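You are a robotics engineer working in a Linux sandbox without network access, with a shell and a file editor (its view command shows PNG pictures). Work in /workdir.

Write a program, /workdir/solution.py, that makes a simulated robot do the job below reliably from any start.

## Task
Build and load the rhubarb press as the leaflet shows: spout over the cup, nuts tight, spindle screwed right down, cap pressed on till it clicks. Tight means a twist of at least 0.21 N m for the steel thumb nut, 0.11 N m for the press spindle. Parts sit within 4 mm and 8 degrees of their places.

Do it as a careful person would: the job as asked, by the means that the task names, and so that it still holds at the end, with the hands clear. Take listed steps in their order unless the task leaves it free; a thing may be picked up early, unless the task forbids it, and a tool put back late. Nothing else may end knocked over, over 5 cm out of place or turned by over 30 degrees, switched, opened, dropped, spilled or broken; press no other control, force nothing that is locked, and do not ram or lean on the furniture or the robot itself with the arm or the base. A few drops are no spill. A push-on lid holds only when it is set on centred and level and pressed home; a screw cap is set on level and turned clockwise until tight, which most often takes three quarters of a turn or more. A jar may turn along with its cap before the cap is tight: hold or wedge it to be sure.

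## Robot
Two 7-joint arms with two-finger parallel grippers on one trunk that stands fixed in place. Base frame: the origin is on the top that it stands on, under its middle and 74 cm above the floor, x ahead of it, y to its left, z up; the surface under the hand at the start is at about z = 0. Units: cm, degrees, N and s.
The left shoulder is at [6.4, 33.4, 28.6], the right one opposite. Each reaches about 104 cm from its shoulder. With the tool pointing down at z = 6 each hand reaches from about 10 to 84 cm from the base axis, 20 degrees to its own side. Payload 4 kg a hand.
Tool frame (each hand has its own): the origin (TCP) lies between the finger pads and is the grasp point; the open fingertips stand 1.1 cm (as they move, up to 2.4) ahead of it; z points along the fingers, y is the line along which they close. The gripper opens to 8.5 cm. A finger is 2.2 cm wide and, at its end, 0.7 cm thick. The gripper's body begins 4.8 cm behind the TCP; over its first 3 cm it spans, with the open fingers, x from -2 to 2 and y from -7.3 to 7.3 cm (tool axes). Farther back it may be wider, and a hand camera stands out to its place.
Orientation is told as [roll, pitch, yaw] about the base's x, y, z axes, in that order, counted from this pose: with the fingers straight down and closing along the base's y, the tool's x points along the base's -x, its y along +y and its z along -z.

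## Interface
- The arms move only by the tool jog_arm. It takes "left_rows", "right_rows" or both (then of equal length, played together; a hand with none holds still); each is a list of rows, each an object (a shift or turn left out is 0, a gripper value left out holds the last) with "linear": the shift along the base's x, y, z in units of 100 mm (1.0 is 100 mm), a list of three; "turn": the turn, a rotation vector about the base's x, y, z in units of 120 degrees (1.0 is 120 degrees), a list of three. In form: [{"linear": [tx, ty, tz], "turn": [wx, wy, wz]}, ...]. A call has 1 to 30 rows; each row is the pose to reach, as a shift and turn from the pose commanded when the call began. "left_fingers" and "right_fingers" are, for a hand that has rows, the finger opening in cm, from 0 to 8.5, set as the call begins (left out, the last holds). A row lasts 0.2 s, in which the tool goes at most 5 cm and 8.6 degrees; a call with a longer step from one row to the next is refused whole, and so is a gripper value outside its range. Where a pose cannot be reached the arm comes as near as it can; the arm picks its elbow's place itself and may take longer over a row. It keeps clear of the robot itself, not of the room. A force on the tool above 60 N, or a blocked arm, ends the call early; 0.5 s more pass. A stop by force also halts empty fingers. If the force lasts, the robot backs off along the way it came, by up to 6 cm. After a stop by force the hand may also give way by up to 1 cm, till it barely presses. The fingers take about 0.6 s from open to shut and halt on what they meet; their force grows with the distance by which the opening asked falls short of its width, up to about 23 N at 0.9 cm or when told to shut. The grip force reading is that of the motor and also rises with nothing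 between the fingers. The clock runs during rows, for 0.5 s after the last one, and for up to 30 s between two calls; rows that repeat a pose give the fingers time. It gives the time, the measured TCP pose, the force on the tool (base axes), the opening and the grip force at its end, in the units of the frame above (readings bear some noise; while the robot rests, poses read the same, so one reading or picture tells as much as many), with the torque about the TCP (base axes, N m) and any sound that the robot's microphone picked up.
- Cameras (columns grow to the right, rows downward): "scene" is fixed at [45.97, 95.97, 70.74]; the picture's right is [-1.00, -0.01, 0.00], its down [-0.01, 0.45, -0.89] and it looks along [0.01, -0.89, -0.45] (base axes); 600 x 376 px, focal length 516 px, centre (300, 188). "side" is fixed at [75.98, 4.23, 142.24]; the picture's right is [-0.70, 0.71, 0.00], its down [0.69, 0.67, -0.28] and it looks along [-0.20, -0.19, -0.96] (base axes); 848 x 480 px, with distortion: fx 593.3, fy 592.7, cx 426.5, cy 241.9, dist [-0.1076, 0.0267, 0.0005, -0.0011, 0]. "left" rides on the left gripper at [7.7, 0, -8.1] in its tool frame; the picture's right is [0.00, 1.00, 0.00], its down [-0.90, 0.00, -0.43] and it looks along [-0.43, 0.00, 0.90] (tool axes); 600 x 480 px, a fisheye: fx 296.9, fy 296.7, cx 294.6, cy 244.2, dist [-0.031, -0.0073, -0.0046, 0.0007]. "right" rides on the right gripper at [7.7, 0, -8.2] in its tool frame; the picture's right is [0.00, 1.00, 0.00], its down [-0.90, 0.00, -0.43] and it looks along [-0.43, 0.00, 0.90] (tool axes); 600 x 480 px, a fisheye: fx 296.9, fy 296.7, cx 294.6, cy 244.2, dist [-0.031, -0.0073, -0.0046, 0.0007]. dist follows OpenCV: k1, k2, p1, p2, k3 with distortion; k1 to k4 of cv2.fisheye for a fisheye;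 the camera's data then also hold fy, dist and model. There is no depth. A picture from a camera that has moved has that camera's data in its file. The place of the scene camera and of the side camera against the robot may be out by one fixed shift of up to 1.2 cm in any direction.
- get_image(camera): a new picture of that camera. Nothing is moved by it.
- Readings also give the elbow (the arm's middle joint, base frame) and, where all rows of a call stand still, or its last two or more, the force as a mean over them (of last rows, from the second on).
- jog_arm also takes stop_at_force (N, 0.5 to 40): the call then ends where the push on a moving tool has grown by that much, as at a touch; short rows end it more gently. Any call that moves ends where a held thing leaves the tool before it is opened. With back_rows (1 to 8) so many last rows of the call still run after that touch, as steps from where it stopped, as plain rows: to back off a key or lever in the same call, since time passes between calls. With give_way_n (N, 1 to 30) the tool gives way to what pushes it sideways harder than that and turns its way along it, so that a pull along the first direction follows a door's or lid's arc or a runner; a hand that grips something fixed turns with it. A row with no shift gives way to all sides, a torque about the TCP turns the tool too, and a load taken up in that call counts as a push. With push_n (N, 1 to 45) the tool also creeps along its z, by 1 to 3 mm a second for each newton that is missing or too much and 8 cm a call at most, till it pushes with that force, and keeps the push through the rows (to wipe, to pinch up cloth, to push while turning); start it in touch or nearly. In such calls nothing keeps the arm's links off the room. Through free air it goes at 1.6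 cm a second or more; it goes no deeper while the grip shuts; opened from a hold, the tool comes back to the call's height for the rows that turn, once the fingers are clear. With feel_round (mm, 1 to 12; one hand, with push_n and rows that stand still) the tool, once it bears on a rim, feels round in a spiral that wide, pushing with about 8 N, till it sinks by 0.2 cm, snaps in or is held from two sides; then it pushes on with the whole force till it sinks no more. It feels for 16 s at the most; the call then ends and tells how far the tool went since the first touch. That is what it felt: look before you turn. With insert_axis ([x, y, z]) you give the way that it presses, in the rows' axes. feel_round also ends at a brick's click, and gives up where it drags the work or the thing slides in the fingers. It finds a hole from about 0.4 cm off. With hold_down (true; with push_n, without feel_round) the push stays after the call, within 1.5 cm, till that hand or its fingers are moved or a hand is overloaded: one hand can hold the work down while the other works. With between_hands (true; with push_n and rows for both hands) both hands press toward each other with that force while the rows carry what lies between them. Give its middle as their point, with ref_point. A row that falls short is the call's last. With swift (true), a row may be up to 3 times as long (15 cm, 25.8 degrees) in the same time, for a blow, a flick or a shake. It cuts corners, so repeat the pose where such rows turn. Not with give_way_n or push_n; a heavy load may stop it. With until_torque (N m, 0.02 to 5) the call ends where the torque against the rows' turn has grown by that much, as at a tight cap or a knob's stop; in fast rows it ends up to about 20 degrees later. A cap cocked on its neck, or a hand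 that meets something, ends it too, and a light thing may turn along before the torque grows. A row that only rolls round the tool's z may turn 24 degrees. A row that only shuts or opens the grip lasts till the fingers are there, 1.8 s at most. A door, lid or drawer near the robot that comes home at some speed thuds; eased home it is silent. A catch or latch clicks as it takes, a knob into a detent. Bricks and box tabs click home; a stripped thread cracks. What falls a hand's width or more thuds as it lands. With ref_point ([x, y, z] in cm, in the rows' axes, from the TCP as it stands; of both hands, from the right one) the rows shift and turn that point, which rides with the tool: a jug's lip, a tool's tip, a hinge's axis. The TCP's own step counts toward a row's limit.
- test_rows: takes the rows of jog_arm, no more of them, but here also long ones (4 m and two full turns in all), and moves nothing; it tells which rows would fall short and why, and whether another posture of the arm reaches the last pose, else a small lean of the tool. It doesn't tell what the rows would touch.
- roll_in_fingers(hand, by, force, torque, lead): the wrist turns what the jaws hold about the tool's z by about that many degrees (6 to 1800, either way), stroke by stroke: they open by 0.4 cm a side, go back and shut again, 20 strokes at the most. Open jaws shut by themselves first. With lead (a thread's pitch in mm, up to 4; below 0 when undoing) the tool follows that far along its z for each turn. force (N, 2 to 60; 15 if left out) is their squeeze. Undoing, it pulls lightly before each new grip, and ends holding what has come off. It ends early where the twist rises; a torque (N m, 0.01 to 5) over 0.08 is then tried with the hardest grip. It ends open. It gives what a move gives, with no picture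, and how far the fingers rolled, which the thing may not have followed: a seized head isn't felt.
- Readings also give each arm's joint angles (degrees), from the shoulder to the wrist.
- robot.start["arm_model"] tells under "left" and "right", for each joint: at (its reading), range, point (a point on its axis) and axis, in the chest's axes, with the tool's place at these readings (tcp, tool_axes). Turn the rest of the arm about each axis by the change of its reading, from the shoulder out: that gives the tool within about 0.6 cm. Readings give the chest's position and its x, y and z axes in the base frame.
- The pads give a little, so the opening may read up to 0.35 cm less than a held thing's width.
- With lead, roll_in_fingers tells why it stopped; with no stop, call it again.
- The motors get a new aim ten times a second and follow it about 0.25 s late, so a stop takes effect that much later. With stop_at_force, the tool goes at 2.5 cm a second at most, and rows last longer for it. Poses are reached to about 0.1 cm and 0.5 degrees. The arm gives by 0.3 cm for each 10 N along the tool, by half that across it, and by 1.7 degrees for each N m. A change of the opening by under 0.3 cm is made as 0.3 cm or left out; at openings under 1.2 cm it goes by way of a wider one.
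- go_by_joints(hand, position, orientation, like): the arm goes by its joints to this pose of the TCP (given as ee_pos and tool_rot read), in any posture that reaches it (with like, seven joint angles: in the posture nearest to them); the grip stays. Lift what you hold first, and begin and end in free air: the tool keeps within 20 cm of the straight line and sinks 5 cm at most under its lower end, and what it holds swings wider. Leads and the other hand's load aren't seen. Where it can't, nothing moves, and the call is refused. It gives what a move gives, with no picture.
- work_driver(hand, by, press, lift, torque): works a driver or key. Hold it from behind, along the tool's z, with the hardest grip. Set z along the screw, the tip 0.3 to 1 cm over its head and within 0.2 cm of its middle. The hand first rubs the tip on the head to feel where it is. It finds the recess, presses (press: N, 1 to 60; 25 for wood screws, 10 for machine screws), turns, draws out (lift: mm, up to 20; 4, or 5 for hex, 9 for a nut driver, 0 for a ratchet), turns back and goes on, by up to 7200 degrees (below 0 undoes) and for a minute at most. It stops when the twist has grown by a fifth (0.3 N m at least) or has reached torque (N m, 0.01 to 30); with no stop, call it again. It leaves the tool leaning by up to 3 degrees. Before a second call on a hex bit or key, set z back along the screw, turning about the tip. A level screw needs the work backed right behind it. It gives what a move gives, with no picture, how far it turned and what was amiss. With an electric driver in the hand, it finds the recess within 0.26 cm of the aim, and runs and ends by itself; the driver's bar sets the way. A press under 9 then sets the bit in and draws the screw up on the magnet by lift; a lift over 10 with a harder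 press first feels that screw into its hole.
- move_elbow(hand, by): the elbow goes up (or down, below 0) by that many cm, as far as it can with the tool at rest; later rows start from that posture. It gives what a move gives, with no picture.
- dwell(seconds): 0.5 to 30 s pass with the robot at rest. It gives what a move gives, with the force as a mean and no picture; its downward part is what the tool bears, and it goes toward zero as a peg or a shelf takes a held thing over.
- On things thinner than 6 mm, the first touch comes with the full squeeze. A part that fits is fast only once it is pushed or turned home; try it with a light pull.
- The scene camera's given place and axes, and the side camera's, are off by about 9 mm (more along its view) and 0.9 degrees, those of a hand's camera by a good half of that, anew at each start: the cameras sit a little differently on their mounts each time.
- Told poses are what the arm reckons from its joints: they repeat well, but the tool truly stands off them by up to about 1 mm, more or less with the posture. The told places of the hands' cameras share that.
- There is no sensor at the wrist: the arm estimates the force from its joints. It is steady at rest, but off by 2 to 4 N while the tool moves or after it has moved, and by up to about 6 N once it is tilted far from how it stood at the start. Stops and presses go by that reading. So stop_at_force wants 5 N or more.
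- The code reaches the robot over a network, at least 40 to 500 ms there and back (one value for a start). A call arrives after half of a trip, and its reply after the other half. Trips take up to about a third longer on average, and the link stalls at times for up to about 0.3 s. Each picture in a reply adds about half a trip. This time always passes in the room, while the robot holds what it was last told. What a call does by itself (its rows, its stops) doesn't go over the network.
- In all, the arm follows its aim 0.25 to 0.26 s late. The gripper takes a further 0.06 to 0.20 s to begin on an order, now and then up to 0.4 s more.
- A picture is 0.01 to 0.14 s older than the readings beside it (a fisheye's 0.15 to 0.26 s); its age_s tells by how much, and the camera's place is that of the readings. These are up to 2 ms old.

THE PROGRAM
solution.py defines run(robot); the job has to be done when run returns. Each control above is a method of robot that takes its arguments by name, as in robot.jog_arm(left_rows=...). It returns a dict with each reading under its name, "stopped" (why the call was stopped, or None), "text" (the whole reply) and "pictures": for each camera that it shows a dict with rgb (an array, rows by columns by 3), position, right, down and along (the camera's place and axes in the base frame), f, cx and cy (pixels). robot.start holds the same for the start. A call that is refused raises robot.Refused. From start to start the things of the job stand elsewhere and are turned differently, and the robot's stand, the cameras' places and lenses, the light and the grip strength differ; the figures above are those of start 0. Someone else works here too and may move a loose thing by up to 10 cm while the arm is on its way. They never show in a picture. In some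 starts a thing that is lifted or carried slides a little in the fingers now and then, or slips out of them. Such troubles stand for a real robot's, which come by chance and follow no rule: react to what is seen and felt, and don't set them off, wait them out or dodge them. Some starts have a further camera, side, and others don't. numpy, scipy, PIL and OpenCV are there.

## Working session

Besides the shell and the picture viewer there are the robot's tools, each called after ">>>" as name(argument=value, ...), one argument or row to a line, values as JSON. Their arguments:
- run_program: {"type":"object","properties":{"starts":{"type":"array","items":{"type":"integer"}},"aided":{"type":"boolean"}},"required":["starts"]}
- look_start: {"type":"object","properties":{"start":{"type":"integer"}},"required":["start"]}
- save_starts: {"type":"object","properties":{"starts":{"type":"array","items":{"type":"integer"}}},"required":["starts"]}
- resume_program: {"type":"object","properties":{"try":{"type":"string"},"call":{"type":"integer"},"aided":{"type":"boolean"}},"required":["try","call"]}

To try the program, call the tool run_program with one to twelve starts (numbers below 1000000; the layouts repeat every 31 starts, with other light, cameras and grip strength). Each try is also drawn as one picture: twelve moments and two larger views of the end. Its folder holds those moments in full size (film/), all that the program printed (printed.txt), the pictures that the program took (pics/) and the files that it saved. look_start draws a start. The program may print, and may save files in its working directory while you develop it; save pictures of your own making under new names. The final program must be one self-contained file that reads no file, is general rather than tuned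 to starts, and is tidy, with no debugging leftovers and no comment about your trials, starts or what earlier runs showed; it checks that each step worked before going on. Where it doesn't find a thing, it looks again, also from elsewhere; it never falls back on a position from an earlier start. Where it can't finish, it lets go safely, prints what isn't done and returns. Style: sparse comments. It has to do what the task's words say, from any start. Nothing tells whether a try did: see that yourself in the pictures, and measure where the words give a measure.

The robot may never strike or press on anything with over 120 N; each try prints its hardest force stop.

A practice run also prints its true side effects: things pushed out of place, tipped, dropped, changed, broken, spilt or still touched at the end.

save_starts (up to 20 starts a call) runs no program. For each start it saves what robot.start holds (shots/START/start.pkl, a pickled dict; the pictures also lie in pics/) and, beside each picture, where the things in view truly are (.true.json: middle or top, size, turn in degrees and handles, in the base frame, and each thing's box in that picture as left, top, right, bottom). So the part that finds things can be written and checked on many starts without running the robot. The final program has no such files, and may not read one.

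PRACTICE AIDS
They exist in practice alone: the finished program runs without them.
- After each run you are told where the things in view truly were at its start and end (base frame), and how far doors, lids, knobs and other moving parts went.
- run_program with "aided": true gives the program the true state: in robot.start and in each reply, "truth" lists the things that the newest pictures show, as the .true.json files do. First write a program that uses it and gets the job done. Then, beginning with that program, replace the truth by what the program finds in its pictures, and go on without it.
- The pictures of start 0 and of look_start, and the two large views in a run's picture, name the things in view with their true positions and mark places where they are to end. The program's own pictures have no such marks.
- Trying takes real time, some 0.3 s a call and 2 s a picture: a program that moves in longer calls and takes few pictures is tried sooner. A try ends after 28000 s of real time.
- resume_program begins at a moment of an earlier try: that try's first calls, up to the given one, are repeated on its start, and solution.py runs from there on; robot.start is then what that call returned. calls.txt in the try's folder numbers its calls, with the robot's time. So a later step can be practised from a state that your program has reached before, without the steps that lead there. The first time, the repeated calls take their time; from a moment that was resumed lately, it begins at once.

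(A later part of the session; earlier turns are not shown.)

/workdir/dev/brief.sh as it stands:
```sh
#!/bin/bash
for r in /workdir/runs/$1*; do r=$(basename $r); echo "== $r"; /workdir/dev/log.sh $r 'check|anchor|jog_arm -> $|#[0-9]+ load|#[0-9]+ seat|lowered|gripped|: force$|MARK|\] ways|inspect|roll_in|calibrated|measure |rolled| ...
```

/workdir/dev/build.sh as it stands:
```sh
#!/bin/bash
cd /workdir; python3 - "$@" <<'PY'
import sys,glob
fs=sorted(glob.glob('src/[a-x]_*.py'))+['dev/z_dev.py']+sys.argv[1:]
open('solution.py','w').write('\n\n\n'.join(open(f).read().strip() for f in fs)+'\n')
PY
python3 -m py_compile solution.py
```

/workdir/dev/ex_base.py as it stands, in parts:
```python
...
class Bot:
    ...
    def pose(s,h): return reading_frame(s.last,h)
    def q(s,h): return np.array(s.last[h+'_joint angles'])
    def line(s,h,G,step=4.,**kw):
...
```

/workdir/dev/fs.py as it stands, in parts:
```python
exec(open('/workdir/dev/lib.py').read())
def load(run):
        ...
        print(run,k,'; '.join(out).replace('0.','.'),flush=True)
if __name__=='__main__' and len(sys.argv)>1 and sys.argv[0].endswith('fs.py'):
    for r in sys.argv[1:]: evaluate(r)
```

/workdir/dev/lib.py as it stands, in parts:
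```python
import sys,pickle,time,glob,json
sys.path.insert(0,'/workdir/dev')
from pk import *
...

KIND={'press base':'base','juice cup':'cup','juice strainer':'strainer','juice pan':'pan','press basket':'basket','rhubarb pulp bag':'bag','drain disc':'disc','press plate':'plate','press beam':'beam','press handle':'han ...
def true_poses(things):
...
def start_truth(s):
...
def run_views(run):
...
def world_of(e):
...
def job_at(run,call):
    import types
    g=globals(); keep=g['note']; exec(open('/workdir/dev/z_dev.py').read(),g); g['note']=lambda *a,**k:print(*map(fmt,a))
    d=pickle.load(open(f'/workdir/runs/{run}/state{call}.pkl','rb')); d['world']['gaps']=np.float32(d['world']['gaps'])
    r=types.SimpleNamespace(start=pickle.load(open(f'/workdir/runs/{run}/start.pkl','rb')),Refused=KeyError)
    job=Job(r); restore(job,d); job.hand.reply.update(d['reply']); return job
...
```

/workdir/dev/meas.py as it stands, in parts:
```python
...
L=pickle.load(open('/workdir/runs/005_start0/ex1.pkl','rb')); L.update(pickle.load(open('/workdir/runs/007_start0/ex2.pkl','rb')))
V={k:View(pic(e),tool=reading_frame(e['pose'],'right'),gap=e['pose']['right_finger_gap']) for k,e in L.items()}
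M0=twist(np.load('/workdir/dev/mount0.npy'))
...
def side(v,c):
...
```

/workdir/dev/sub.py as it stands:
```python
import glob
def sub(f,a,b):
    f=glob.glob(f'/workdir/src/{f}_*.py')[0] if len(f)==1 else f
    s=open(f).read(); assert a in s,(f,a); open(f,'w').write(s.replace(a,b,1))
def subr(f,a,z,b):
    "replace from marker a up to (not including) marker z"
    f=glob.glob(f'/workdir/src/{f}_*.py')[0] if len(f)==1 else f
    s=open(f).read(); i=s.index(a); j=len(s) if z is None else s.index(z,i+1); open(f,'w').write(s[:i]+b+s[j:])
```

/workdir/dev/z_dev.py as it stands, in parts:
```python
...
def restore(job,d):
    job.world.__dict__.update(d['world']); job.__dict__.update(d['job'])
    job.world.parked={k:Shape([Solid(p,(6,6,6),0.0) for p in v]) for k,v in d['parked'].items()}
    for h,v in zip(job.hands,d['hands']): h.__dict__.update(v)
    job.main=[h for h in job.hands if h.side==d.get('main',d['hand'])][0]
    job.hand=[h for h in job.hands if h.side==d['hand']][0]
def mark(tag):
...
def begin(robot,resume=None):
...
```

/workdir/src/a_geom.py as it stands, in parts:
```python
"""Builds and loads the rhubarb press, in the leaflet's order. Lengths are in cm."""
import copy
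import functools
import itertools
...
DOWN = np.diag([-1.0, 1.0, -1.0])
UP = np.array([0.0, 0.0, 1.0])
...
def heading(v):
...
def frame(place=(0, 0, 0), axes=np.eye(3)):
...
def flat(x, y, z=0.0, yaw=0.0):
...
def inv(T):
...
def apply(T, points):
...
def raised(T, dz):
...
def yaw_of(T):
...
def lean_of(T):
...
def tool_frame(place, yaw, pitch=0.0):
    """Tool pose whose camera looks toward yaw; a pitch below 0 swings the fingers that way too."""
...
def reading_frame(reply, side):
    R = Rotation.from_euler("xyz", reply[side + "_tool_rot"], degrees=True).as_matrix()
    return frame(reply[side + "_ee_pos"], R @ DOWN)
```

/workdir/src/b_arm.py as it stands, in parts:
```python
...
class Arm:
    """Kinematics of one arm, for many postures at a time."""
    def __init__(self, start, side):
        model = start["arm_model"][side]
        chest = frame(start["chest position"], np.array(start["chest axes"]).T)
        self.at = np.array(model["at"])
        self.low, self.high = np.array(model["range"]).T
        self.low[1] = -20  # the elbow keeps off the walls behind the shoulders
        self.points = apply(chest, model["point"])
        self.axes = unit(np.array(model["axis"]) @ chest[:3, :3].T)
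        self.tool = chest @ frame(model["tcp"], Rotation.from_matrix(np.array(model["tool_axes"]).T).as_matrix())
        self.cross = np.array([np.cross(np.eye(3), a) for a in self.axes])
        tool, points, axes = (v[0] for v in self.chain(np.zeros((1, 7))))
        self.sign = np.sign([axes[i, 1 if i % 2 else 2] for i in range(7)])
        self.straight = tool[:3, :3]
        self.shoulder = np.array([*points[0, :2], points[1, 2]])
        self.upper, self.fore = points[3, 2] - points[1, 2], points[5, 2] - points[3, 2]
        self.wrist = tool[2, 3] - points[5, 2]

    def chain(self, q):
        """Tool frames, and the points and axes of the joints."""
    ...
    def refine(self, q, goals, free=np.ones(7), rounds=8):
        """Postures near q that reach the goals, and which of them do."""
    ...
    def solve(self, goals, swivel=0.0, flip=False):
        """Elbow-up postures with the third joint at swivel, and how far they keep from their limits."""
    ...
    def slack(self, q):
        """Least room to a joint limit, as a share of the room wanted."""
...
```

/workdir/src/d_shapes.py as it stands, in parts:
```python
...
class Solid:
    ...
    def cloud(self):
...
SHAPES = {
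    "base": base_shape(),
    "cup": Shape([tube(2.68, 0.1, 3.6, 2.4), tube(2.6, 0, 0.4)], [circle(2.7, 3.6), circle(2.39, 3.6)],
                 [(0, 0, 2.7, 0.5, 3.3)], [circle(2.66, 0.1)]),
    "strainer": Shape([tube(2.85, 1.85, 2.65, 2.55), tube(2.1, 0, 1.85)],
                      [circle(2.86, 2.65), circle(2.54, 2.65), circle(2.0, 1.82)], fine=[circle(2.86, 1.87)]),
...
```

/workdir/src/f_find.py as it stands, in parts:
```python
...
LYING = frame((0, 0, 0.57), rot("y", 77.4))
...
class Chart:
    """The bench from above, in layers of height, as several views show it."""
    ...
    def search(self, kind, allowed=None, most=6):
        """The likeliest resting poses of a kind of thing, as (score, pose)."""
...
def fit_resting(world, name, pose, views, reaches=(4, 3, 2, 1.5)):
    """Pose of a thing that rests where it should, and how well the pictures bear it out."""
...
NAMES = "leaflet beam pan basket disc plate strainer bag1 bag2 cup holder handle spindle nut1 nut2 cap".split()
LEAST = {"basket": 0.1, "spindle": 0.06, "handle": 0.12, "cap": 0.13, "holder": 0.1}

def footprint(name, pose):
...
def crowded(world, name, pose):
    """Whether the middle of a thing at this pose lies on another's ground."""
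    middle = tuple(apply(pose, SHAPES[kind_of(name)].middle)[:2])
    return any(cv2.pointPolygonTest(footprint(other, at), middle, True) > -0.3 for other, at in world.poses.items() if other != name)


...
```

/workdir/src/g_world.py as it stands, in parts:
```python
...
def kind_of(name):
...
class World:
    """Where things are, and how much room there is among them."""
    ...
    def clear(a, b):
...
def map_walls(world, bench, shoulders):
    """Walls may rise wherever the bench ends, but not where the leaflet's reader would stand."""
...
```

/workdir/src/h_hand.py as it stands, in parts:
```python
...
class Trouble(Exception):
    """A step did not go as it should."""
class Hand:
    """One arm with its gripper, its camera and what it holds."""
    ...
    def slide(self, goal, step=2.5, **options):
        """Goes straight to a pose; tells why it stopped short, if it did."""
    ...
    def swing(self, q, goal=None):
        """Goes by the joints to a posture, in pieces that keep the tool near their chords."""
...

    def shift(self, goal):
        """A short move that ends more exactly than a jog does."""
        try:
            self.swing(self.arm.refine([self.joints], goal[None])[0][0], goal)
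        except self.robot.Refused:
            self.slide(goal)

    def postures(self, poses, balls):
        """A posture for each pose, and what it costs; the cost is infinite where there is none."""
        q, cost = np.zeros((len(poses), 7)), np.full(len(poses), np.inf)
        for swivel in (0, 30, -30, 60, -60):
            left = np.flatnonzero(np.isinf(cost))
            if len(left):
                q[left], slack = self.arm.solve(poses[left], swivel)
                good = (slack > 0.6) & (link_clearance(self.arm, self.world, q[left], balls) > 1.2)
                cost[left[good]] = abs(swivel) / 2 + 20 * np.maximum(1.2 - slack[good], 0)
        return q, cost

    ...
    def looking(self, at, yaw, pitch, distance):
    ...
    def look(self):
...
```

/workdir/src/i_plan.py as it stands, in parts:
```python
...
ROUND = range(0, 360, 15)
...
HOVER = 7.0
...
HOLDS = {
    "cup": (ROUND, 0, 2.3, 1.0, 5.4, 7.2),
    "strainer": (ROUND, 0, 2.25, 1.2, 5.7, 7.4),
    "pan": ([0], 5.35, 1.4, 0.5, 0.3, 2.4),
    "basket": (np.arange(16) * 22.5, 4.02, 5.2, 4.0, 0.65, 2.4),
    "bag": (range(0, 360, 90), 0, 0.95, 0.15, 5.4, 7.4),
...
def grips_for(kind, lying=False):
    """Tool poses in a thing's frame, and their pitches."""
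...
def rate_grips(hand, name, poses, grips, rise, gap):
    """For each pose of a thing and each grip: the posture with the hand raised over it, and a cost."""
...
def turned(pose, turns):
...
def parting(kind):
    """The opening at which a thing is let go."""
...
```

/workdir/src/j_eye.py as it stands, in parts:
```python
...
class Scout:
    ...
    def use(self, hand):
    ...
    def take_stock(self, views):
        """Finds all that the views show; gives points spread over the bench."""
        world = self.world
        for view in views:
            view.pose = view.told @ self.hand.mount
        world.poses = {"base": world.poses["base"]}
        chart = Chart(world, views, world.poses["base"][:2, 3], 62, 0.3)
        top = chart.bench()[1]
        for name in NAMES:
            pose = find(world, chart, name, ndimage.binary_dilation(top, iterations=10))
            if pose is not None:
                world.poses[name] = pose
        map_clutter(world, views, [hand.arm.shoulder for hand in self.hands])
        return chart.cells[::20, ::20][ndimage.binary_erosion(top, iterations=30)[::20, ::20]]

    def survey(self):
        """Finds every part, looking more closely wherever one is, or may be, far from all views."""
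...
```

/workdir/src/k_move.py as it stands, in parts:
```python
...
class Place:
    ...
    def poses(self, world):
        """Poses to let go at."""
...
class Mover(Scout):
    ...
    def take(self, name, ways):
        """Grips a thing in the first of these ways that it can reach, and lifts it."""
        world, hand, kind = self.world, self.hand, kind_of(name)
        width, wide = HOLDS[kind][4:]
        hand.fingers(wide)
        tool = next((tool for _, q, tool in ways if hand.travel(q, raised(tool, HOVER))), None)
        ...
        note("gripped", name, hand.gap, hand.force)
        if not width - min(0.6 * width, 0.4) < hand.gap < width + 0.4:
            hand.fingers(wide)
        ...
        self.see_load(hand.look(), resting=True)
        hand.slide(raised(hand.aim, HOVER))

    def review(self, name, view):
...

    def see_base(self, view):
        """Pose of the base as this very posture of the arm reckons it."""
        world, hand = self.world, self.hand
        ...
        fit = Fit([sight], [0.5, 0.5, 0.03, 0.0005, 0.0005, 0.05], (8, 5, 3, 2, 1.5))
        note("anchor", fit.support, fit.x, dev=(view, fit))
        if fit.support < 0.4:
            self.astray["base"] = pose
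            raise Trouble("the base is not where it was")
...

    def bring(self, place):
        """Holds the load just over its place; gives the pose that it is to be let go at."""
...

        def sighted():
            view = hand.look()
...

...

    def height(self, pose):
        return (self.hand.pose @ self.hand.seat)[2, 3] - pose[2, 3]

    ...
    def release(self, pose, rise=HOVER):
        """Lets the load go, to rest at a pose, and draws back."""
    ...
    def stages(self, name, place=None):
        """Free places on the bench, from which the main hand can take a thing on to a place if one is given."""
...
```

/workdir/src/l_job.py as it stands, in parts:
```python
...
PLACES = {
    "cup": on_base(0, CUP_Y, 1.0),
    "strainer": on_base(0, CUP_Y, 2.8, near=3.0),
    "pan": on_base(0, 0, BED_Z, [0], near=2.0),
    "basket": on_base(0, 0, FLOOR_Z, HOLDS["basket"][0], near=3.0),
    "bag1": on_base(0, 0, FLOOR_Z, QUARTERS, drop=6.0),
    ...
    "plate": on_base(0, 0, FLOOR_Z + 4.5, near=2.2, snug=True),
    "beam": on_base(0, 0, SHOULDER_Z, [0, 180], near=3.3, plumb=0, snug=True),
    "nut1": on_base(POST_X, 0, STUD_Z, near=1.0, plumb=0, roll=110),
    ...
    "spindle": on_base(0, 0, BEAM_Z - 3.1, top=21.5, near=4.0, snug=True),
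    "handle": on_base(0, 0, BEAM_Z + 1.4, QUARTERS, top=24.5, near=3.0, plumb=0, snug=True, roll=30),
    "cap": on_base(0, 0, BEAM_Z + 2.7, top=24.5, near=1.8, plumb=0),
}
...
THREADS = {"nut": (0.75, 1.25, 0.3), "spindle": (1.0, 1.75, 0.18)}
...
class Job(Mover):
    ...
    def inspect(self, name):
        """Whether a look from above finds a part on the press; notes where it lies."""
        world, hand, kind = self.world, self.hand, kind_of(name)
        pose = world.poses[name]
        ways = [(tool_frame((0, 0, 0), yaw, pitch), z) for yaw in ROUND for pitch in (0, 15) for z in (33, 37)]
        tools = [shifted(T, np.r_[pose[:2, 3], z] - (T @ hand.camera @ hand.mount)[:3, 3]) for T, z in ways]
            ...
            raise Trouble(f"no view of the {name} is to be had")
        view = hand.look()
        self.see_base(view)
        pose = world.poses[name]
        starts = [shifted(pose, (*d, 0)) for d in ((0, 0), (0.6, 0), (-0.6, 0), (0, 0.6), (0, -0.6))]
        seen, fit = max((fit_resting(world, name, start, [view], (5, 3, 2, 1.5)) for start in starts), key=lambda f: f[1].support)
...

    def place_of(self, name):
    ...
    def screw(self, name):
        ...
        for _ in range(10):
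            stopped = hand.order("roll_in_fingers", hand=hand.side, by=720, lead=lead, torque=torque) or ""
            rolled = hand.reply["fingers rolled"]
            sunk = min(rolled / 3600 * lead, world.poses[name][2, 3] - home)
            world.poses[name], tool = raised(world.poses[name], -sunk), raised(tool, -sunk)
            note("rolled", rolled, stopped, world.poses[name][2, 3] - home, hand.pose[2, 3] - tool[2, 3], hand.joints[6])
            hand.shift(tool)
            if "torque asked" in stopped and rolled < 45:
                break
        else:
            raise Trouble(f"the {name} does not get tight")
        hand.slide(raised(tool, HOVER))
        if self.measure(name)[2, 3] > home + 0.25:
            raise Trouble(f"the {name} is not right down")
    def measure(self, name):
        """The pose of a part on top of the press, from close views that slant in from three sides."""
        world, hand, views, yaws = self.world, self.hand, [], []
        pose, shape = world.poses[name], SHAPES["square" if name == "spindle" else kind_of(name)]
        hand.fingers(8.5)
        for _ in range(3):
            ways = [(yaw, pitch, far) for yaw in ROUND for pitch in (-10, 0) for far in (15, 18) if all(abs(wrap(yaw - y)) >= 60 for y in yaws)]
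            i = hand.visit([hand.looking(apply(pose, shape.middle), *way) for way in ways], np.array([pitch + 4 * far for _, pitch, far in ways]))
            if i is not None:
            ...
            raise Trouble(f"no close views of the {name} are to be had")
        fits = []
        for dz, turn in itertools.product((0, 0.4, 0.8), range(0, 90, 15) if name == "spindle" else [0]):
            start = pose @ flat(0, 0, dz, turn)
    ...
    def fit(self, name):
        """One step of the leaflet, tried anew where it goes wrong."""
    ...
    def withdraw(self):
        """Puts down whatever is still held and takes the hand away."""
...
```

View /workdir/pics/m1.png

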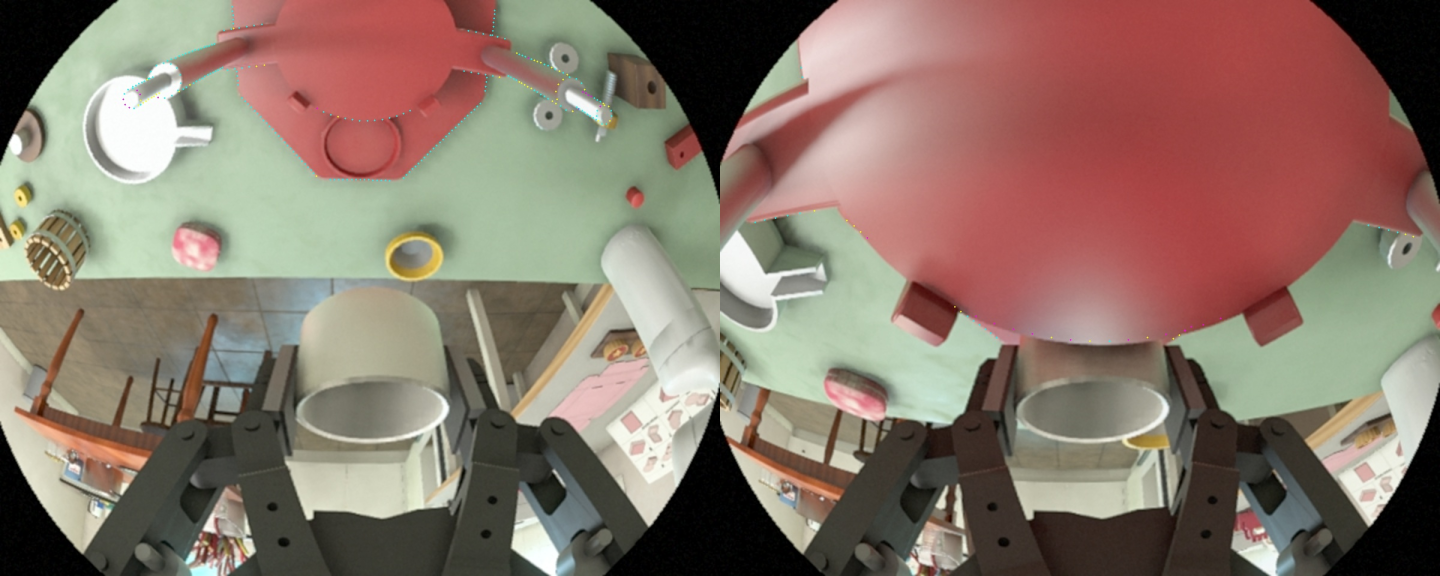

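```bash
cd /workdir; python3 - <<'E'
import sys; sys.path.insert(0,'dev')
from sub import *
subr('h','    def shift(self, goal):','    def postures(','''    def shift(self, goal):
        """A short move that ends more exactly than a jog does."""
        q, reached = (v[0] for v in self.arm.refine([self.joints], goal[None]))
        with contextlib.suppress(self.robot.Refused):
            if reached and self.arm.slack(q) > 0.2 and np.abs(q - self.joints).max() < 20:
                return self.swing(q, goal)
        self.slide(goal)

''')
sub('a','import copy\n','import contextlib\nimport copy\n')
sub('l','''            world.poses[name], tool = raised(world.poses[name], -sunk), raised(tool, -sunk)
''','''            world.poses[name], tool = raised(world.poses[name], -sunk), raised(tool, -sunk)
            hand.aim = hand.pose
''')
sub('l','''            hand.shift(tool)
            if "torque''','''            hand.slide(frame(tool[:3, 3], hand.aim[:3, :3]))
            if "torque''')
sub('l','hand.slide(raised(tool, HOVER))\n        if self.measure','hand.slide(raised(hand.aim, HOVER))\n        if self.measure')
sub('k','< hand.gap < width + 0.4:','< hand.gap < width + 0.6:')
sub('k','''    def see_base(self, view):
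        """Pose of the base as this very posture of the arm reckons it."""''','''    def see_base(self, view, or_else=None):
        """Pose of the base as this very posture of the arm reckons it."""''')
sub('k','''        if fit.support < 0.4:
            self.astray''','''        if or_else is not None and (fit.support < 0.55 or sight.share < 0.15):
            return or_else
        if fit.support < 0.4:
            self.astray''')
subr('k','        def sighted():','    def height(','''        def sighted(or_else=None):
            view = hand.look()
            if not self.see_load(view):
                raise Trouble(f"the {name} is not seen in the fingers")
            return self.see_base(view, or_else)

        base = sighted()
        over = raised(base @ relative @ inv(hand.seat), place.near)
        hand.shift(raised(over, hand.aim[2, 3] - over[2, 3]))
        if over[2, 3] < hand.aim[2, 3] - 4 and hand.slide(raised(over, 3)) or hand.slide(over, stop_at_force=10):
            raise Trouble(f"the {name} met something on its way down")
        pose = sighted(base) @ relative
        hand.shift(raised(pose @ inv(hand.seat), place.near))
        return pose

''')
sub('k','note("anchor", fit.support, fit.x','note("anchor", fit.support, sight.share, fit.x')
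E
cat > dev/dry.py <<'E'
exec(open('/workdir/dev/lib.py').read())
LOG=[]
def note(*a,**k):
    if a[0] in('stage','TROUBLE'): LOG.append(' '.join(str(np.round(x)) if not isinstance(x,str) else x for x in a))
class Kin:
    class Refused(Exception): pass
    def __init__(s,k):
        s.start=pickle.load(open(f'/workdir/shots/{k}/start.pkl','rb')); s.r={a:b for a,b in s.start.items() if a.startswith(('left_','right_'))}; s.arms={h:Arm(s.start,h) for h in('left','right')}; s.job=None; s.n=0
    def put(s,h,q,T):
        s.n+=1
        s.r[h+'_joint angles']=list(q); s.r[h+'_ee_pos']=list(T[:3,3]); s.r[h+'_tool_rot']=list(Rotation.from_matrix(T[:3,:3]@DOWN).as_euler('xyz',degrees=True))
        return dict(s.r,stopped=None,text='heard: snap')
    def go_by_joints(s,hand,position,orientation,like): return s.put(hand,like,frame(position,Rotation.from_euler('xyz',orientation,degrees=True).as_matrix()@DOWN))
    def jog_arm(s,**k):
        h='left' if 'left_rows' in k else 'right'; T0=reading_frame(s.r,h); q=np.array(s.r[h+'_joint angles'])
        for row in k[h+'_rows']:
            T=frame(T0[:3,3]+10*np.array(row.get('linear',[0,0,0])),Rotation.from_rotvec(120*np.array(row['turn']),degrees=True).as_matrix()@T0[:3,:3])
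            q2,ok=s.arms[h].refine([q],T[None],rounds=15)
            if ok[0] and s.arms[h].slack(q2[0])>-.6: q=q2[0]; last=T
            else:
                last=s.arms[h].chain(q)[0][0]
                if T[2,3]<33: LOG.append(f'jog short {s.cur} z{T[2,3]:.0f} q{np.round(q2[0])}')
                break
        if h+'_fingers' in k: s.r[h+'_finger_gap']=k[h+'_fingers'] or HOLDS[kind_of(s.cur)][4]
        return s.put(h,q,last)
    def roll_in_fingers(s,**k): s.job.world.poses[s.cur][2,3]=PLACES[s.cur].rest[2,3]-THREADS[kind_of(s.cur)][0]; return dict(s.r,stopped='torque asked',text='',**{'fingers rolled':0})
Hand.look=lambda s:types.SimpleNamespace(pose=s.pose@s.camera,tool=s.pose)
import types
class Dry(Job):
    def review(s,*a): pass
    def see_load(s,*a,**k): return True
    def see_base(s,*a): return s.world.poses['base']
    def calibrate(s,*a): return True
    def lower(s,pose): s.hand.slide(raised(s.hand.aim,-s.height(pose))); return 0
    def start_nut(s,place): pose=s.bring(place); s.lower(pose); s.release(pose,5)
    def seen_from_above(s,name,view): return True
    def seen_close(s,name,views): return s.world.poses[name]
def setup(k):
    r=Kin(k); job=r.job=Dry(r); W=job.world; th=start_truth(k); P=true_poses([t for t in th])
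    h=[t for t in th if t['name']=='spindle holder']
    if h: P['holder']=flat(*h[0]['centre'][:2],0,h[0]['yaw'])
    sp=[t for t in th if t['name']=='press spindle'][0]
    if sp['tilt']>20: P['spindle']=flat(*sp['centre'][:2],0,sp['yaw']-(90 if k%2 else -90))@LYING
    elif not h: P['holder']=flat(*sp['centre'][:2],0,sp['yaw'])
    W.poses=P; W.clutter=lambda p:p[...,2]*0+9
    g=np.arange(-40,130,3.); c=np.dstack([*np.meshgrid(g,g-45),np.zeros((len(g),)*2)]).reshape(-1,3)
    hull=cv2.convexHull(np.float32(np.vstack([footprint(n,T)[:,0] for n,T in P.items()]+[[[0,0]]])))
    d=np.array([cv2.pointPolygonTest(hull,tuple(p[:2]),True) for p in c])+5
    W.free=np.c_[c,d][d>0]; map_walls(W,c[d>0],[h.arm.shoulder for h in job.hands])
    job.main=min(job.hands,key=lambda h:np.linalg.norm(h.arm.shoulder-P['base'][:3,3])); job.use(job.main)
    return job,r
def dry(k):
    LOG.clear(); t=time.time(); job,r=setup(k); W=job.world; B=W.poses['base']
    miss=[n for n in PLACES if n not in W.poses]
    globals()['TRIES']=2
    import io,contextlib
    with contextlib.redirect_stdout(io.StringIO()):
      for name in PLACES:
        r.cur=name
        if name in miss: continue
        n=len(LOG)
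        try: job.fit(name)
        except Trouble: job.hand.load=None; W.poses[name]=PLACES[name].poses(W)[0]; W.built.append(name)
        LOG[n:]=[name+':'+l if l.startswith('stage') else l for l in LOG[n:]]
      try: job.withdraw()
      except Trouble as e: LOG.append(str(e))
    print(k,job.main.side[0],f'd{np.linalg.norm(job.main.arm.shoulder[:2]-B[:2,3]):.0f}',f'{time.time()-t:.0f}s',*miss,'|','; '.join(dict.fromkeys(l if 'stage' not in l else l.split(':')[0]+'>'+l.split()[1][0] for l in LOG)),flush=True)
if __name__=='__main__' and sys.argv[0].endswith('dry.py'):
    for k in sys.argv[1:]: dry(int(k))
E
python3 - <<'E'
import sys; sys.path.insert(0,'dev')
sys.path.insert(0,'/workdir/dev')
from sub import *
sub('l','''        view = hand.look()
        self.see_base(view)
        pose = world.poses[name]
''','''        return self.seen_from_above(name, hand.look())

    def seen_from_above(self, name, view):
        self.see_base(view)
        world, kind, pose = self.world, kind_of(name), self.world.poses[name]
''')
sub('l','''        world, hand, kind = self.world, self.hand, kind_of(name)
        pose = world.poses[name]
        ways = [(tool_frame''','''        hand, pose = self.hand, self.world.poses[name]
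        ways = [(tool_frame''')
sub('l','''        world, hand, views, yaws = self.world, self.hand, [], []
        pose, shape = world.poses[name], SHAPES["square" if name == "spindle" else kind_of(name)]
''','''        hand, views, yaws = self.hand, [], []
        top = apply(self.world.poses[name], UP * SHAPES[kind_of(name)].cloud[:, 2].max()) - UP
''')
sub('l','hand.looking(apply(pose, shape.middle), *way)','hand.looking(top, *way)')
sub('l','''        fits = []
        for dz, turn''','''        return self.seen_close(name, views)

    def seen_close(self, name, views):
        world, fits = self.world, []
        pose, shape = world.poses[name], SHAPES["square" if name == "spindle" else kind_of(name)]
        for dz, turn''')
E
export OMP_NUM_THREADS=1 OPENBLAS_NUM_THREADS=1; (python3 dev/dry.py $(seq 0 2 30) > /tmp/o1 2>&1 & python3 dev/dry.py $(seq 1 2 30) > /tmp/o2 2>&1; wait); sort -n /tmp/o1 /tmp/o2 | cut -c1-400
```

```text
                                                           ~~~~~~~~^^^
                                                           ~~~~~~~~^^^
                                              ~~~~~~~~^^^^^^^^^^^^^^^^^^^^^^^^^^^^^^^^^^^^^^^^^^^^^^^^^^^^^^^^^^^^^
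                                              ~~~~~~~~^^^^^^^^^^^^^^^^^^^^^^^^^^^^^^^^^^^^^^^^^^^^^^^^^^^^^^^^^^^^^
                           ~~~^^^^^^^^
                           ~~~^^^^^^^^
         ~~~~~~~^^^^^^
         ~~~~~~~^^^^^^
    for k in sys.argv[1:]: dry(int(k))
    for k in sys.argv[1:]: dry(int(k))
    if a[0] in('stage','TROUBLE'): LOG.append(' '.join(str(np.round(x)) if not isinstance(x,str) else x for x in a))
    if a[0] in('stage','TROUBLE'): LOG.append(' '.join(str(np.round(x)) if not isinstance(x,str) else x for x in a))
    if a[0] in('stage','TROUBLE'): LOG.append(' '.join(str(np.round(x)) if not isinstance(x,str) else x for x in a))
    if a[0] in('stage','TROUBLE'): LOG.append(' '.join(str(np.round(x)) if not isinstance(x,str) else x for x in a))
    note("TROUBLE", name, trouble)
    note("TROUBLE", name, trouble)
    raise Trouble(f"no hand can get hold of the {name}")
    raise Trouble(f"no hand can get hold of the {name}")
    result = getattr(arr, method)(*args, **kwds)
    result = getattr(arr, method)(*args, **kwds)
    return _wrapfunc(a, 'round', decimals=decimals, out=out)
    return _wrapfunc(a, 'round', decimals=decimals, out=out)
    return _wrapit(obj, method, *args, **kwds)
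    return _wrapit(obj, method, *args, **kwds)
    self.fetch(name, place)
    self.fetch(name, place)
    self.put_on(name)
    self.put_on(name)
    try: job.fit(name)
    try: job.fit(name)
    ~~~~^^^^^^^^^^^^^^^^^^^^^^^^^^
    ~~~~^^^^^^^^^^^^^^^^^^^^^^^^^^
    ~~~~~~~~~~^^^^^^^^^^^^^
    ~~~~~~~~~~^^^^^^^^^^^^^
    ~~~~~~~~~~~^^^^^^
    ~~~~~~~~~~~^^^^^^
  File "/workdir/dev/dry.py", line 4, in <genexpr>
  File "/workdir/dev/dry.py", line 4, in <genexpr>
  File "/workdir/dev/dry.py", line 4, in note
  File "/workdir/dev/dry.py", line 4, in note
  File "/workdir/dev/dry.py", line 62, in dry
  File "/workdir/dev/dry.py", line 62, in dry
  File "/workdir/dev/dry.py", line 69, in <module>
  File "/workdir/dev/dry.py", line 69, in <module>
  File "/workdir/src/k_move.py", line 245, in fetch
  File "/workdir/src/k_move.py", line 245, in fetch
  File "/workdir/src/l_job.py", line 188, in put_on
  File "/workdir/src/l_job.py", line 188, in put_on
  File "/workdir/src/l_job.py", line 243, in fit
  File "/workdir/src/l_job.py", line 243, in fit
  File "/workdir/src/l_job.py", line 247, in fit
  File "/workdir/src/l_job.py", line 247, in fit
0 r d38 7s | handle>r
AttributeError: 'Trouble' object has no attribute 'rint'
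AttributeError: 'Trouble' object has no attribute 'rint'
During handling of the above exception, another exception occurred:
During handling of the above exception, another exception occurred:
The above exception was the direct cause of the following exception:
The above exception was the direct cause of the following exception:
Traceback (most recent call last):
Traceback (most recent call last):
Traceback (most recent call last):
Traceback (most recent call last):
Trouble: no hand can get hold of the beam
Trouble: no hand can get hold of the beam
TypeError: loop of ufunc does not support argument 0 of type Trouble which has no callable rint method
TypeError: loop of ufunc does not support argument 0 of type Trouble which has no callable rint method
1 r d46 8s | 
2 r d48 7s | nut2>r
3 r d53 6s | 
```

```bash
cd /workdir; sed -i "s/str(np.round(x)) if not isinstance(x,str) else x for x in a/str(x) for x in a/" dev/dry.py; cat > dev/dryall.sh <<'E'
#!/bin/bash
cd /workdir; export OMP_NUM_THREADS=1 OPENBLAS_NUM_THREADS=1; (python3 dev/dry.py $(seq 0 2 30) > /tmp/o1 2>&1 & python3 dev/dry.py $(seq 1 2 30) > /tmp/o2 2>&1; wait)
if grep -q Traceback /tmp/o1 /tmp/o2; then tail -qn 6 /tmp/o1 /tmp/o2; else sort -n /tmp/o1 /tmp/o2 | sed 's/TROUBLE //g; s/no hand can get hold of the [a-z0-9]*/NOHOLD/g' | cut -c1-300; fi
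E
chmod +x dev/dryall.sh; dev/dryall.sh
```

```text
0 r d38 7s | handle>r
1 r d46 7s | 
2 r d48 7s | nut2>r
3 r d53 6s | 
4 l d41 34s | beam NOHOLD; spindle NOHOLD; handle NOHOLD; cap>l
5 r d46 7s | beam NOHOLD; handle>r
6 r d37 6s | 
7 r d39 6s | handle>r
8 r d40 7s | beam NOHOLD
9 r d51 5s | 
10 r d46 6s | 
11 r d43 6s | beam NOHOLD
12 r d31 6s | nut2>r
13 r d46 6s | 
14 l d41 6s | handle>l; cap>l
15 r d41 7s | beam NOHOLD; nut1>r
16 r d46 5s | 
17 r d48 6s | 
18 r d43 7s | beam NOHOLD; handle>r
19 r d43 8s | beam NOHOLD; handle>r
20 r d46 6s | handle>r
21 r d43 7s | nut2>r; handle>r
22 r d44 6s | 
23 r d38 6s | handle>r
24 r d21 29s | bag1 NOHOLD; bag2 NOHOLD; plate NOHOLD; nut1 NOHOLD; nut2>r; handle>r
25 r d43 6s | handle>r
26 r d46 7s | handle>r
27 r d43 34s | spindle NOHOLD; handle NOHOLD
28 r d36 7s | beam NOHOLD; nut2>r
29 r d42 7s | beam NOHOLD
30 r d54 7s | 
```

```bash
cd /workdir; cat > /tmp/a.py <<'E'
exec(open('/workdir/dev/dry.py').read())
def upto(k,name):
    job,r=setup(k); W=job.world
    for n in PLACES:
        if n==name: break
        W.poses[n]=raised(PLACES[n].poses(W)[0],-PLACES[n].drop); W.built.append(n)
    r.cur=name; return job
def why(k,name):
    job=upto(k,name); W=job.world; pose=W.poses[name]; kind=kind_of(name); place=job.place_of(name)
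    out=f'{k} {name} at {pose[:2,3]} y{yaw_of(pose):.0f} base {W.poses["base"][:2,3]}'
    for h in (job.main,*[h for h in job.hands if h is not job.main]):
        job.use(h)
        ly=lean_of(pose)>45; grips,pit=grips_for(kind,ly); poses=turned(pose,[0] if ly else HOLDS[kind][0])
        c=rate_grips(h,name,poses,grips,HOVER,HOLDS[kind][5])[1].min(0); o=rate_grips(h,name,place.poses(W),grips,place.rise,parting(kind))[1].min(0)
        out+=f'\n   {h.side} take {sorted(set(pit[np.isfinite(c)].tolist()))} place {sorted(set(pit[np.isfinite(o)].tolist()))}'
    job.use(job.main); print(out,'stages',len(list(job.stages(name,place))))
if sys.argv[0].endswith('a.py'):
  for k,n in [(4,'beam'),(5,'beam'),(8,'beam'),(11,'beam'),(15,'beam'),(18,'beam'),(4,'spindle'),(27,'spindle'),(4,'handle'),(24,'bag1'),(24,'plate'),(24,'nut1'),(24,'spindle')]: why(k,n)
E
python3 /tmp/a.py; cp /tmp/a.py dev/why.py
```

```text
4 beam at [17.  12.7] y-91 base [45.27 44.53]
   left take [10, 20, 32, 45] place [0, 10, 20, 32, 45]
   right take [0, 10, 20, 32, 45] place [45] stages 0
5 beam at [ 20.4 -14.3] y129 base [ 51.63 -38.17]
   right take [10, 20, 32, 45] place [0, 10, 20, 32, 45]
   left take [0, 10, 20, 32] place [32, 45] stages 0
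8 beam at [ 12.4 -15.5] y150 base [ 46.01 -31.46]
   right take [45] place [0, 10, 20, 32, 45]
   left take [0, 10, 20, 32, 45] place [20, 32, 45] stages 0
11 beam at [ 9.8 -7.7] y-161 base [ 48.05 -23.44]
   right take [10, 20, 32, 45] place [0, 10, 20, 32, 45]
   left take [10, 20, 32, 45] place [] stages 0
15 beam at [ 17.9 -23.3] y171 base [ 35.97 -60.66]
   right take [20, 32, 45] place [0, 10, 20, 32, 45]
   left take [0, 10, 20, 32, 45] place [] stages 0
18 beam at [ 17.9 -14.4] y170 base [ 49.35 -36.26]
   right take [10, 20, 32, 45] place [0, 10, 20, 32, 45]
   left take [0, 10, 20, 32, 45] place [32, 45] stages 0
4 spindle at [32.64 28.98] y165 base [45.27 44.53]
   left take [] place [24, 30, 36, 42, 48, 54, 60, 66, 72]
   right take [] place [36, 42, 48, 54, 60, 66, 72] stages 6
27 spindle at [ 35.65 -13.35] y8 base [ 48.86 -34.5 ]
   right take [] place [24, 30, 36, 42, 48, 54, 60, 66, 72, 78, 84, 90, 96]
   left take [] place [24, 30, 36, 42, 48, 54, 60, 66, 72, 78, 84, 90, 96] stages 6
4 handle at [38.2 19. ] y33 base [45.27 44.53]
   left take [0, 10, 20, 32] place []
   right take [0, 10, 20, 32] place [] stages 0
24 bag1 at [  6.7 -51.6] y156 base [ 22.62 -45.7 ]
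   right take [] place [0, 10, 20, 32, 45, 58]
   left take [] place [32, 45, 58] stages 6
24 plate at [ 10.7 -60.8] y-82 base [ 22.62 -45.7 ]
   right take [0, 10, 20, 32, 45, 58] place [0, 10, 20, 32, 45, 58]
   left take [] place [32, 45, 58] stages 6
24 nut1 at [ 24.6 -24.1] y-121 base [ 22.62 -45.7 ]
   right take [10, 20, 32, 45] place [10, 20, 32, 45]
   left take [0, 10, 20, 32, 45] place [32, 45] stages 0
24 spindle at [ 26.7 -16.2] y95 base [ 22.62 -45.7 ]
   right take [0, 10, 20] place [0, 10, 20]
   left take [0, 10, 20] place [] stages 6
```

```bash
cd /workdir; cat > /tmp/b.py <<'E'
exec(open('/workdir/dev/why.py').read())
job=upto(24,'nut1'); a=job.hands[1].arm
print(a.low,a.high,a.upper,a.fore,a.wrist,a.shoulder)
for h in job.hands:
  for z in (20,21,25):
    T=np.array([tool_frame((14.3,-46,z),y) for y in ROUND])
    for sw in (0,45,-45):
        q,s=h.arm.solve(T,sw); i=s.argmax(); print(h.side,z,sw,q[i].round(),s[i].round(2))
for run,c in (('030_start4',27),('030_start0',None)):
    f=sorted(glob.glob(f'/workdir/runs/{run}/state*.pkl'),key=lambda f:int(f.split('state')[1][:-4]))[0]
    P=pickle.load(open(f,'rb'))['world']['poses']['spindle']; print(P[:3,3],heading(P[:3,2]),apply(P,[0,0,3.85]))
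V,L=run_views('030_start4'); e=L[21-1]; W=world_of(e); vs=V[15:21]
for half,v in ((16,vs[:1]),(24,vs[:3]),(45,vs)):
    ch=Chart(W,v,W.poses['base'][:3,3],half,.25,['base'])
    for s,p in ch.search('base')[:2]: q,f=fit_resting(W,'base',p,v); print(half,s,p[:2,3],yaw_of(p),f.support,crowded(W,'base',p))
E
python3 /tmp/b.py
```

```text
[-175.  -20. -175.    2. -175. -117. -175.] [175. 126. 175. 145. 175. 117. 175.] 42.08354655642435 31.43830853845789 30.950321454510174 [  6.   -33.    28.61]
left 20 0 [ 84.  76.   0.  -7.  -0. 102.  96.] -1.0
left 20 45 [104.  52.  45.  20. -25.  88. 116.] -1.0
left 20 -45 [104.  92. -45. -20.  65. 128. 116.] -1.0
left 21 0 [ 84.  76.   0.  -7.  -0. 102.  96.] -1.0
left 21 45 [104.  51.  45.  20. -25.  89. 116.] -1.0
left 21 -45 [104.  91. -45. -20.  65. 129. 116.] -1.0
left 25 0 [ 84.  73.   0.  -8.  -0. 105.  96.] -1.0
left 25 45 [104.  48.  45.  20. -25.  92. 116.] -1.0
left 25 -45 [104.  88. -45. -20.  65. 132. 116.] -1.0
right 20 0 [-58. -14.   0. 140.  -0.  54. -62.] 0.79
right 20 45 [-127.  -23.  -45.  139.  -19.   59.  -26.] -0.36
right 20 -45 [ 10. -25.  45. 141.  21.  59. -99.] -0.67
right 21 0 [-58. -15.   0. 138.  -0.  57. -62.] 0.64
right 21 45 [-132.  -27.  -45.  137.  -21.   64.  -21.] -0.83
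right 21 -45 [  15.  -29.   45.  139.   22.   64. -104.] -1.11
right 25 0 [-58. -19.   0. 132.  -0.  66. -62.] 0.18
right 25 45 [-148.  -38.  -45.  131.  -26.   79.  -64.] -1.0
right 25 -45 [  16.  -28.   45.  133.   21.   70. -165.] -1.0
[30.48 27.12  0.72] 128.29652039626626 [28.13 30.09  1.42]
[41.86 -8.95  0.54] -116.63698709871998 [ 40.18 -12.31   1.41]
16 0.23454576374334046 [45.39 44.34] -136.0 0.5837555074315418 False
16 0.13495285604332394 [44.89 49.84] -4.0000000000000195 0.07271268061577853 False
24 0.22659306753170952 [45.39 44.34] -136.0 0.5537316526098165 False
24 0.14772124733756886 [41.89 46.09] 108.0 0.08964907844370212 False
45 0.21162975147619856 [45.39 44.34] -136.0 0.5537316526098165 False
45 0.12297803202044162 [41.89 46.09] 108.0 0.08964907844370212 False
```

```bash
cd /workdir; python3 - <<'E'
import sys; sys.path.insert(0,'dev')
from sub import *
sub('b','self.low[1] = -20  # the elbow keeps off the walls behind the shoulders','self.low[1] = -20  # the elbow stays near the shoulder till the walls are known')
sub('j','''        return chart.cells[::20''','''        for hand in self.hands:
            hand.arm.low[1] = -40
        return chart.cells[::20''')
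sub('f','LEAST = {"basket"','LEAST = {"base": 0.04, "basket"')
sub('f','''for other, at in world.poses.items() if other != name)''','''for other, at in world.poses.items()
               if other != name and (name != "base" or other not in world.built))''')
sub('l','[0, 180], near=3.3, plumb=0,','[0, 180], near=3.3, plumb=32,')
sub('l','near=3.0, plumb=0, snug=True, roll=30','near=3.0, plumb=20, snug=True, roll=30')
sub('l','near=1.8, plumb=0)','near=1.8, plumb=20)')
sub('dev/z_dev.py',"    for h,v in zip(job.hands,d['hands']): h.__dict__.update(v)\n","    for h,v in zip(job.hands,d['hands']): h.__dict__.update(v); h.arm.low[1]=-40\n")
E
cat > /tmp/b.py <<'E'
exec(open('/workdir/dev/lib.py').read())
V,L=run_views('030_start0'); e=L[85]; W=world_of(e); vs=V[80:86]
for half,v in ((16,vs[:1]),(24,vs[:3]),(45,vs)):
    ch=Chart(W,v,W.poses['base'][:3,3],half,.25,['base']+W.built)
    for s,p in ch.search('base')[:2]: q,f=fit_resting(W,'base',p,v); print(half,round(s,2),q[:2,3],round(yaw_of(q)),round(f.support,2),crowded(W,'base',p))
for run in sorted(glob.glob('/workdir/runs/0[23][0-9]_start*')):
    run=run.split('/')[-1]
    if run[:3] in('029','030','025'):
        V,L=run_views(run); W=World(); b=L[1]['poses']['base']; print(run,[round(s,2) for s,p in Chart(W,V[:1],b[:3,3],30,.4).search('base')[:2]])
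E
python3 /tmp/b.py | sed 's/np.float64//g'
```

```text
16 0.29 [ 46.3  -31.27] 144 0.51 False
16 0.17 [ 46.18 -27.59] 39 0.19 False
24 0.3 [ 46.28 -31.29] 144 0.51 False
24 0.18 [ 46.23 -27.67] 38 0.2 False
45 0.29 [ 46.28 -31.29] 144 0.51 False
45 0.17 [ 46.23 -27.67] 38 0.2 False
025_start14 [(0.63), (0.35)]
029_start0 [(0.65), (0.37)]
029_start24 [(0.66), (0.35)]
029_start3 [(0.65), (0.34)]
029_start4 [(0.65), (0.34)]
030_start0 [(0.64), (0.36)]
030_start24 [(0.66), (0.34)]
030_start3 [(0.65), (0.34)]
030_start4 [(0.64), (0.34)]
```

```bash
cd /workdir; cat > dev/surv.py <<'E'
@guarded
def run(robot):
    job=begin(robot); job.survey(); mark('survey')
E
dev/build.sh dev/surv.py
```

```text
(no output)
```

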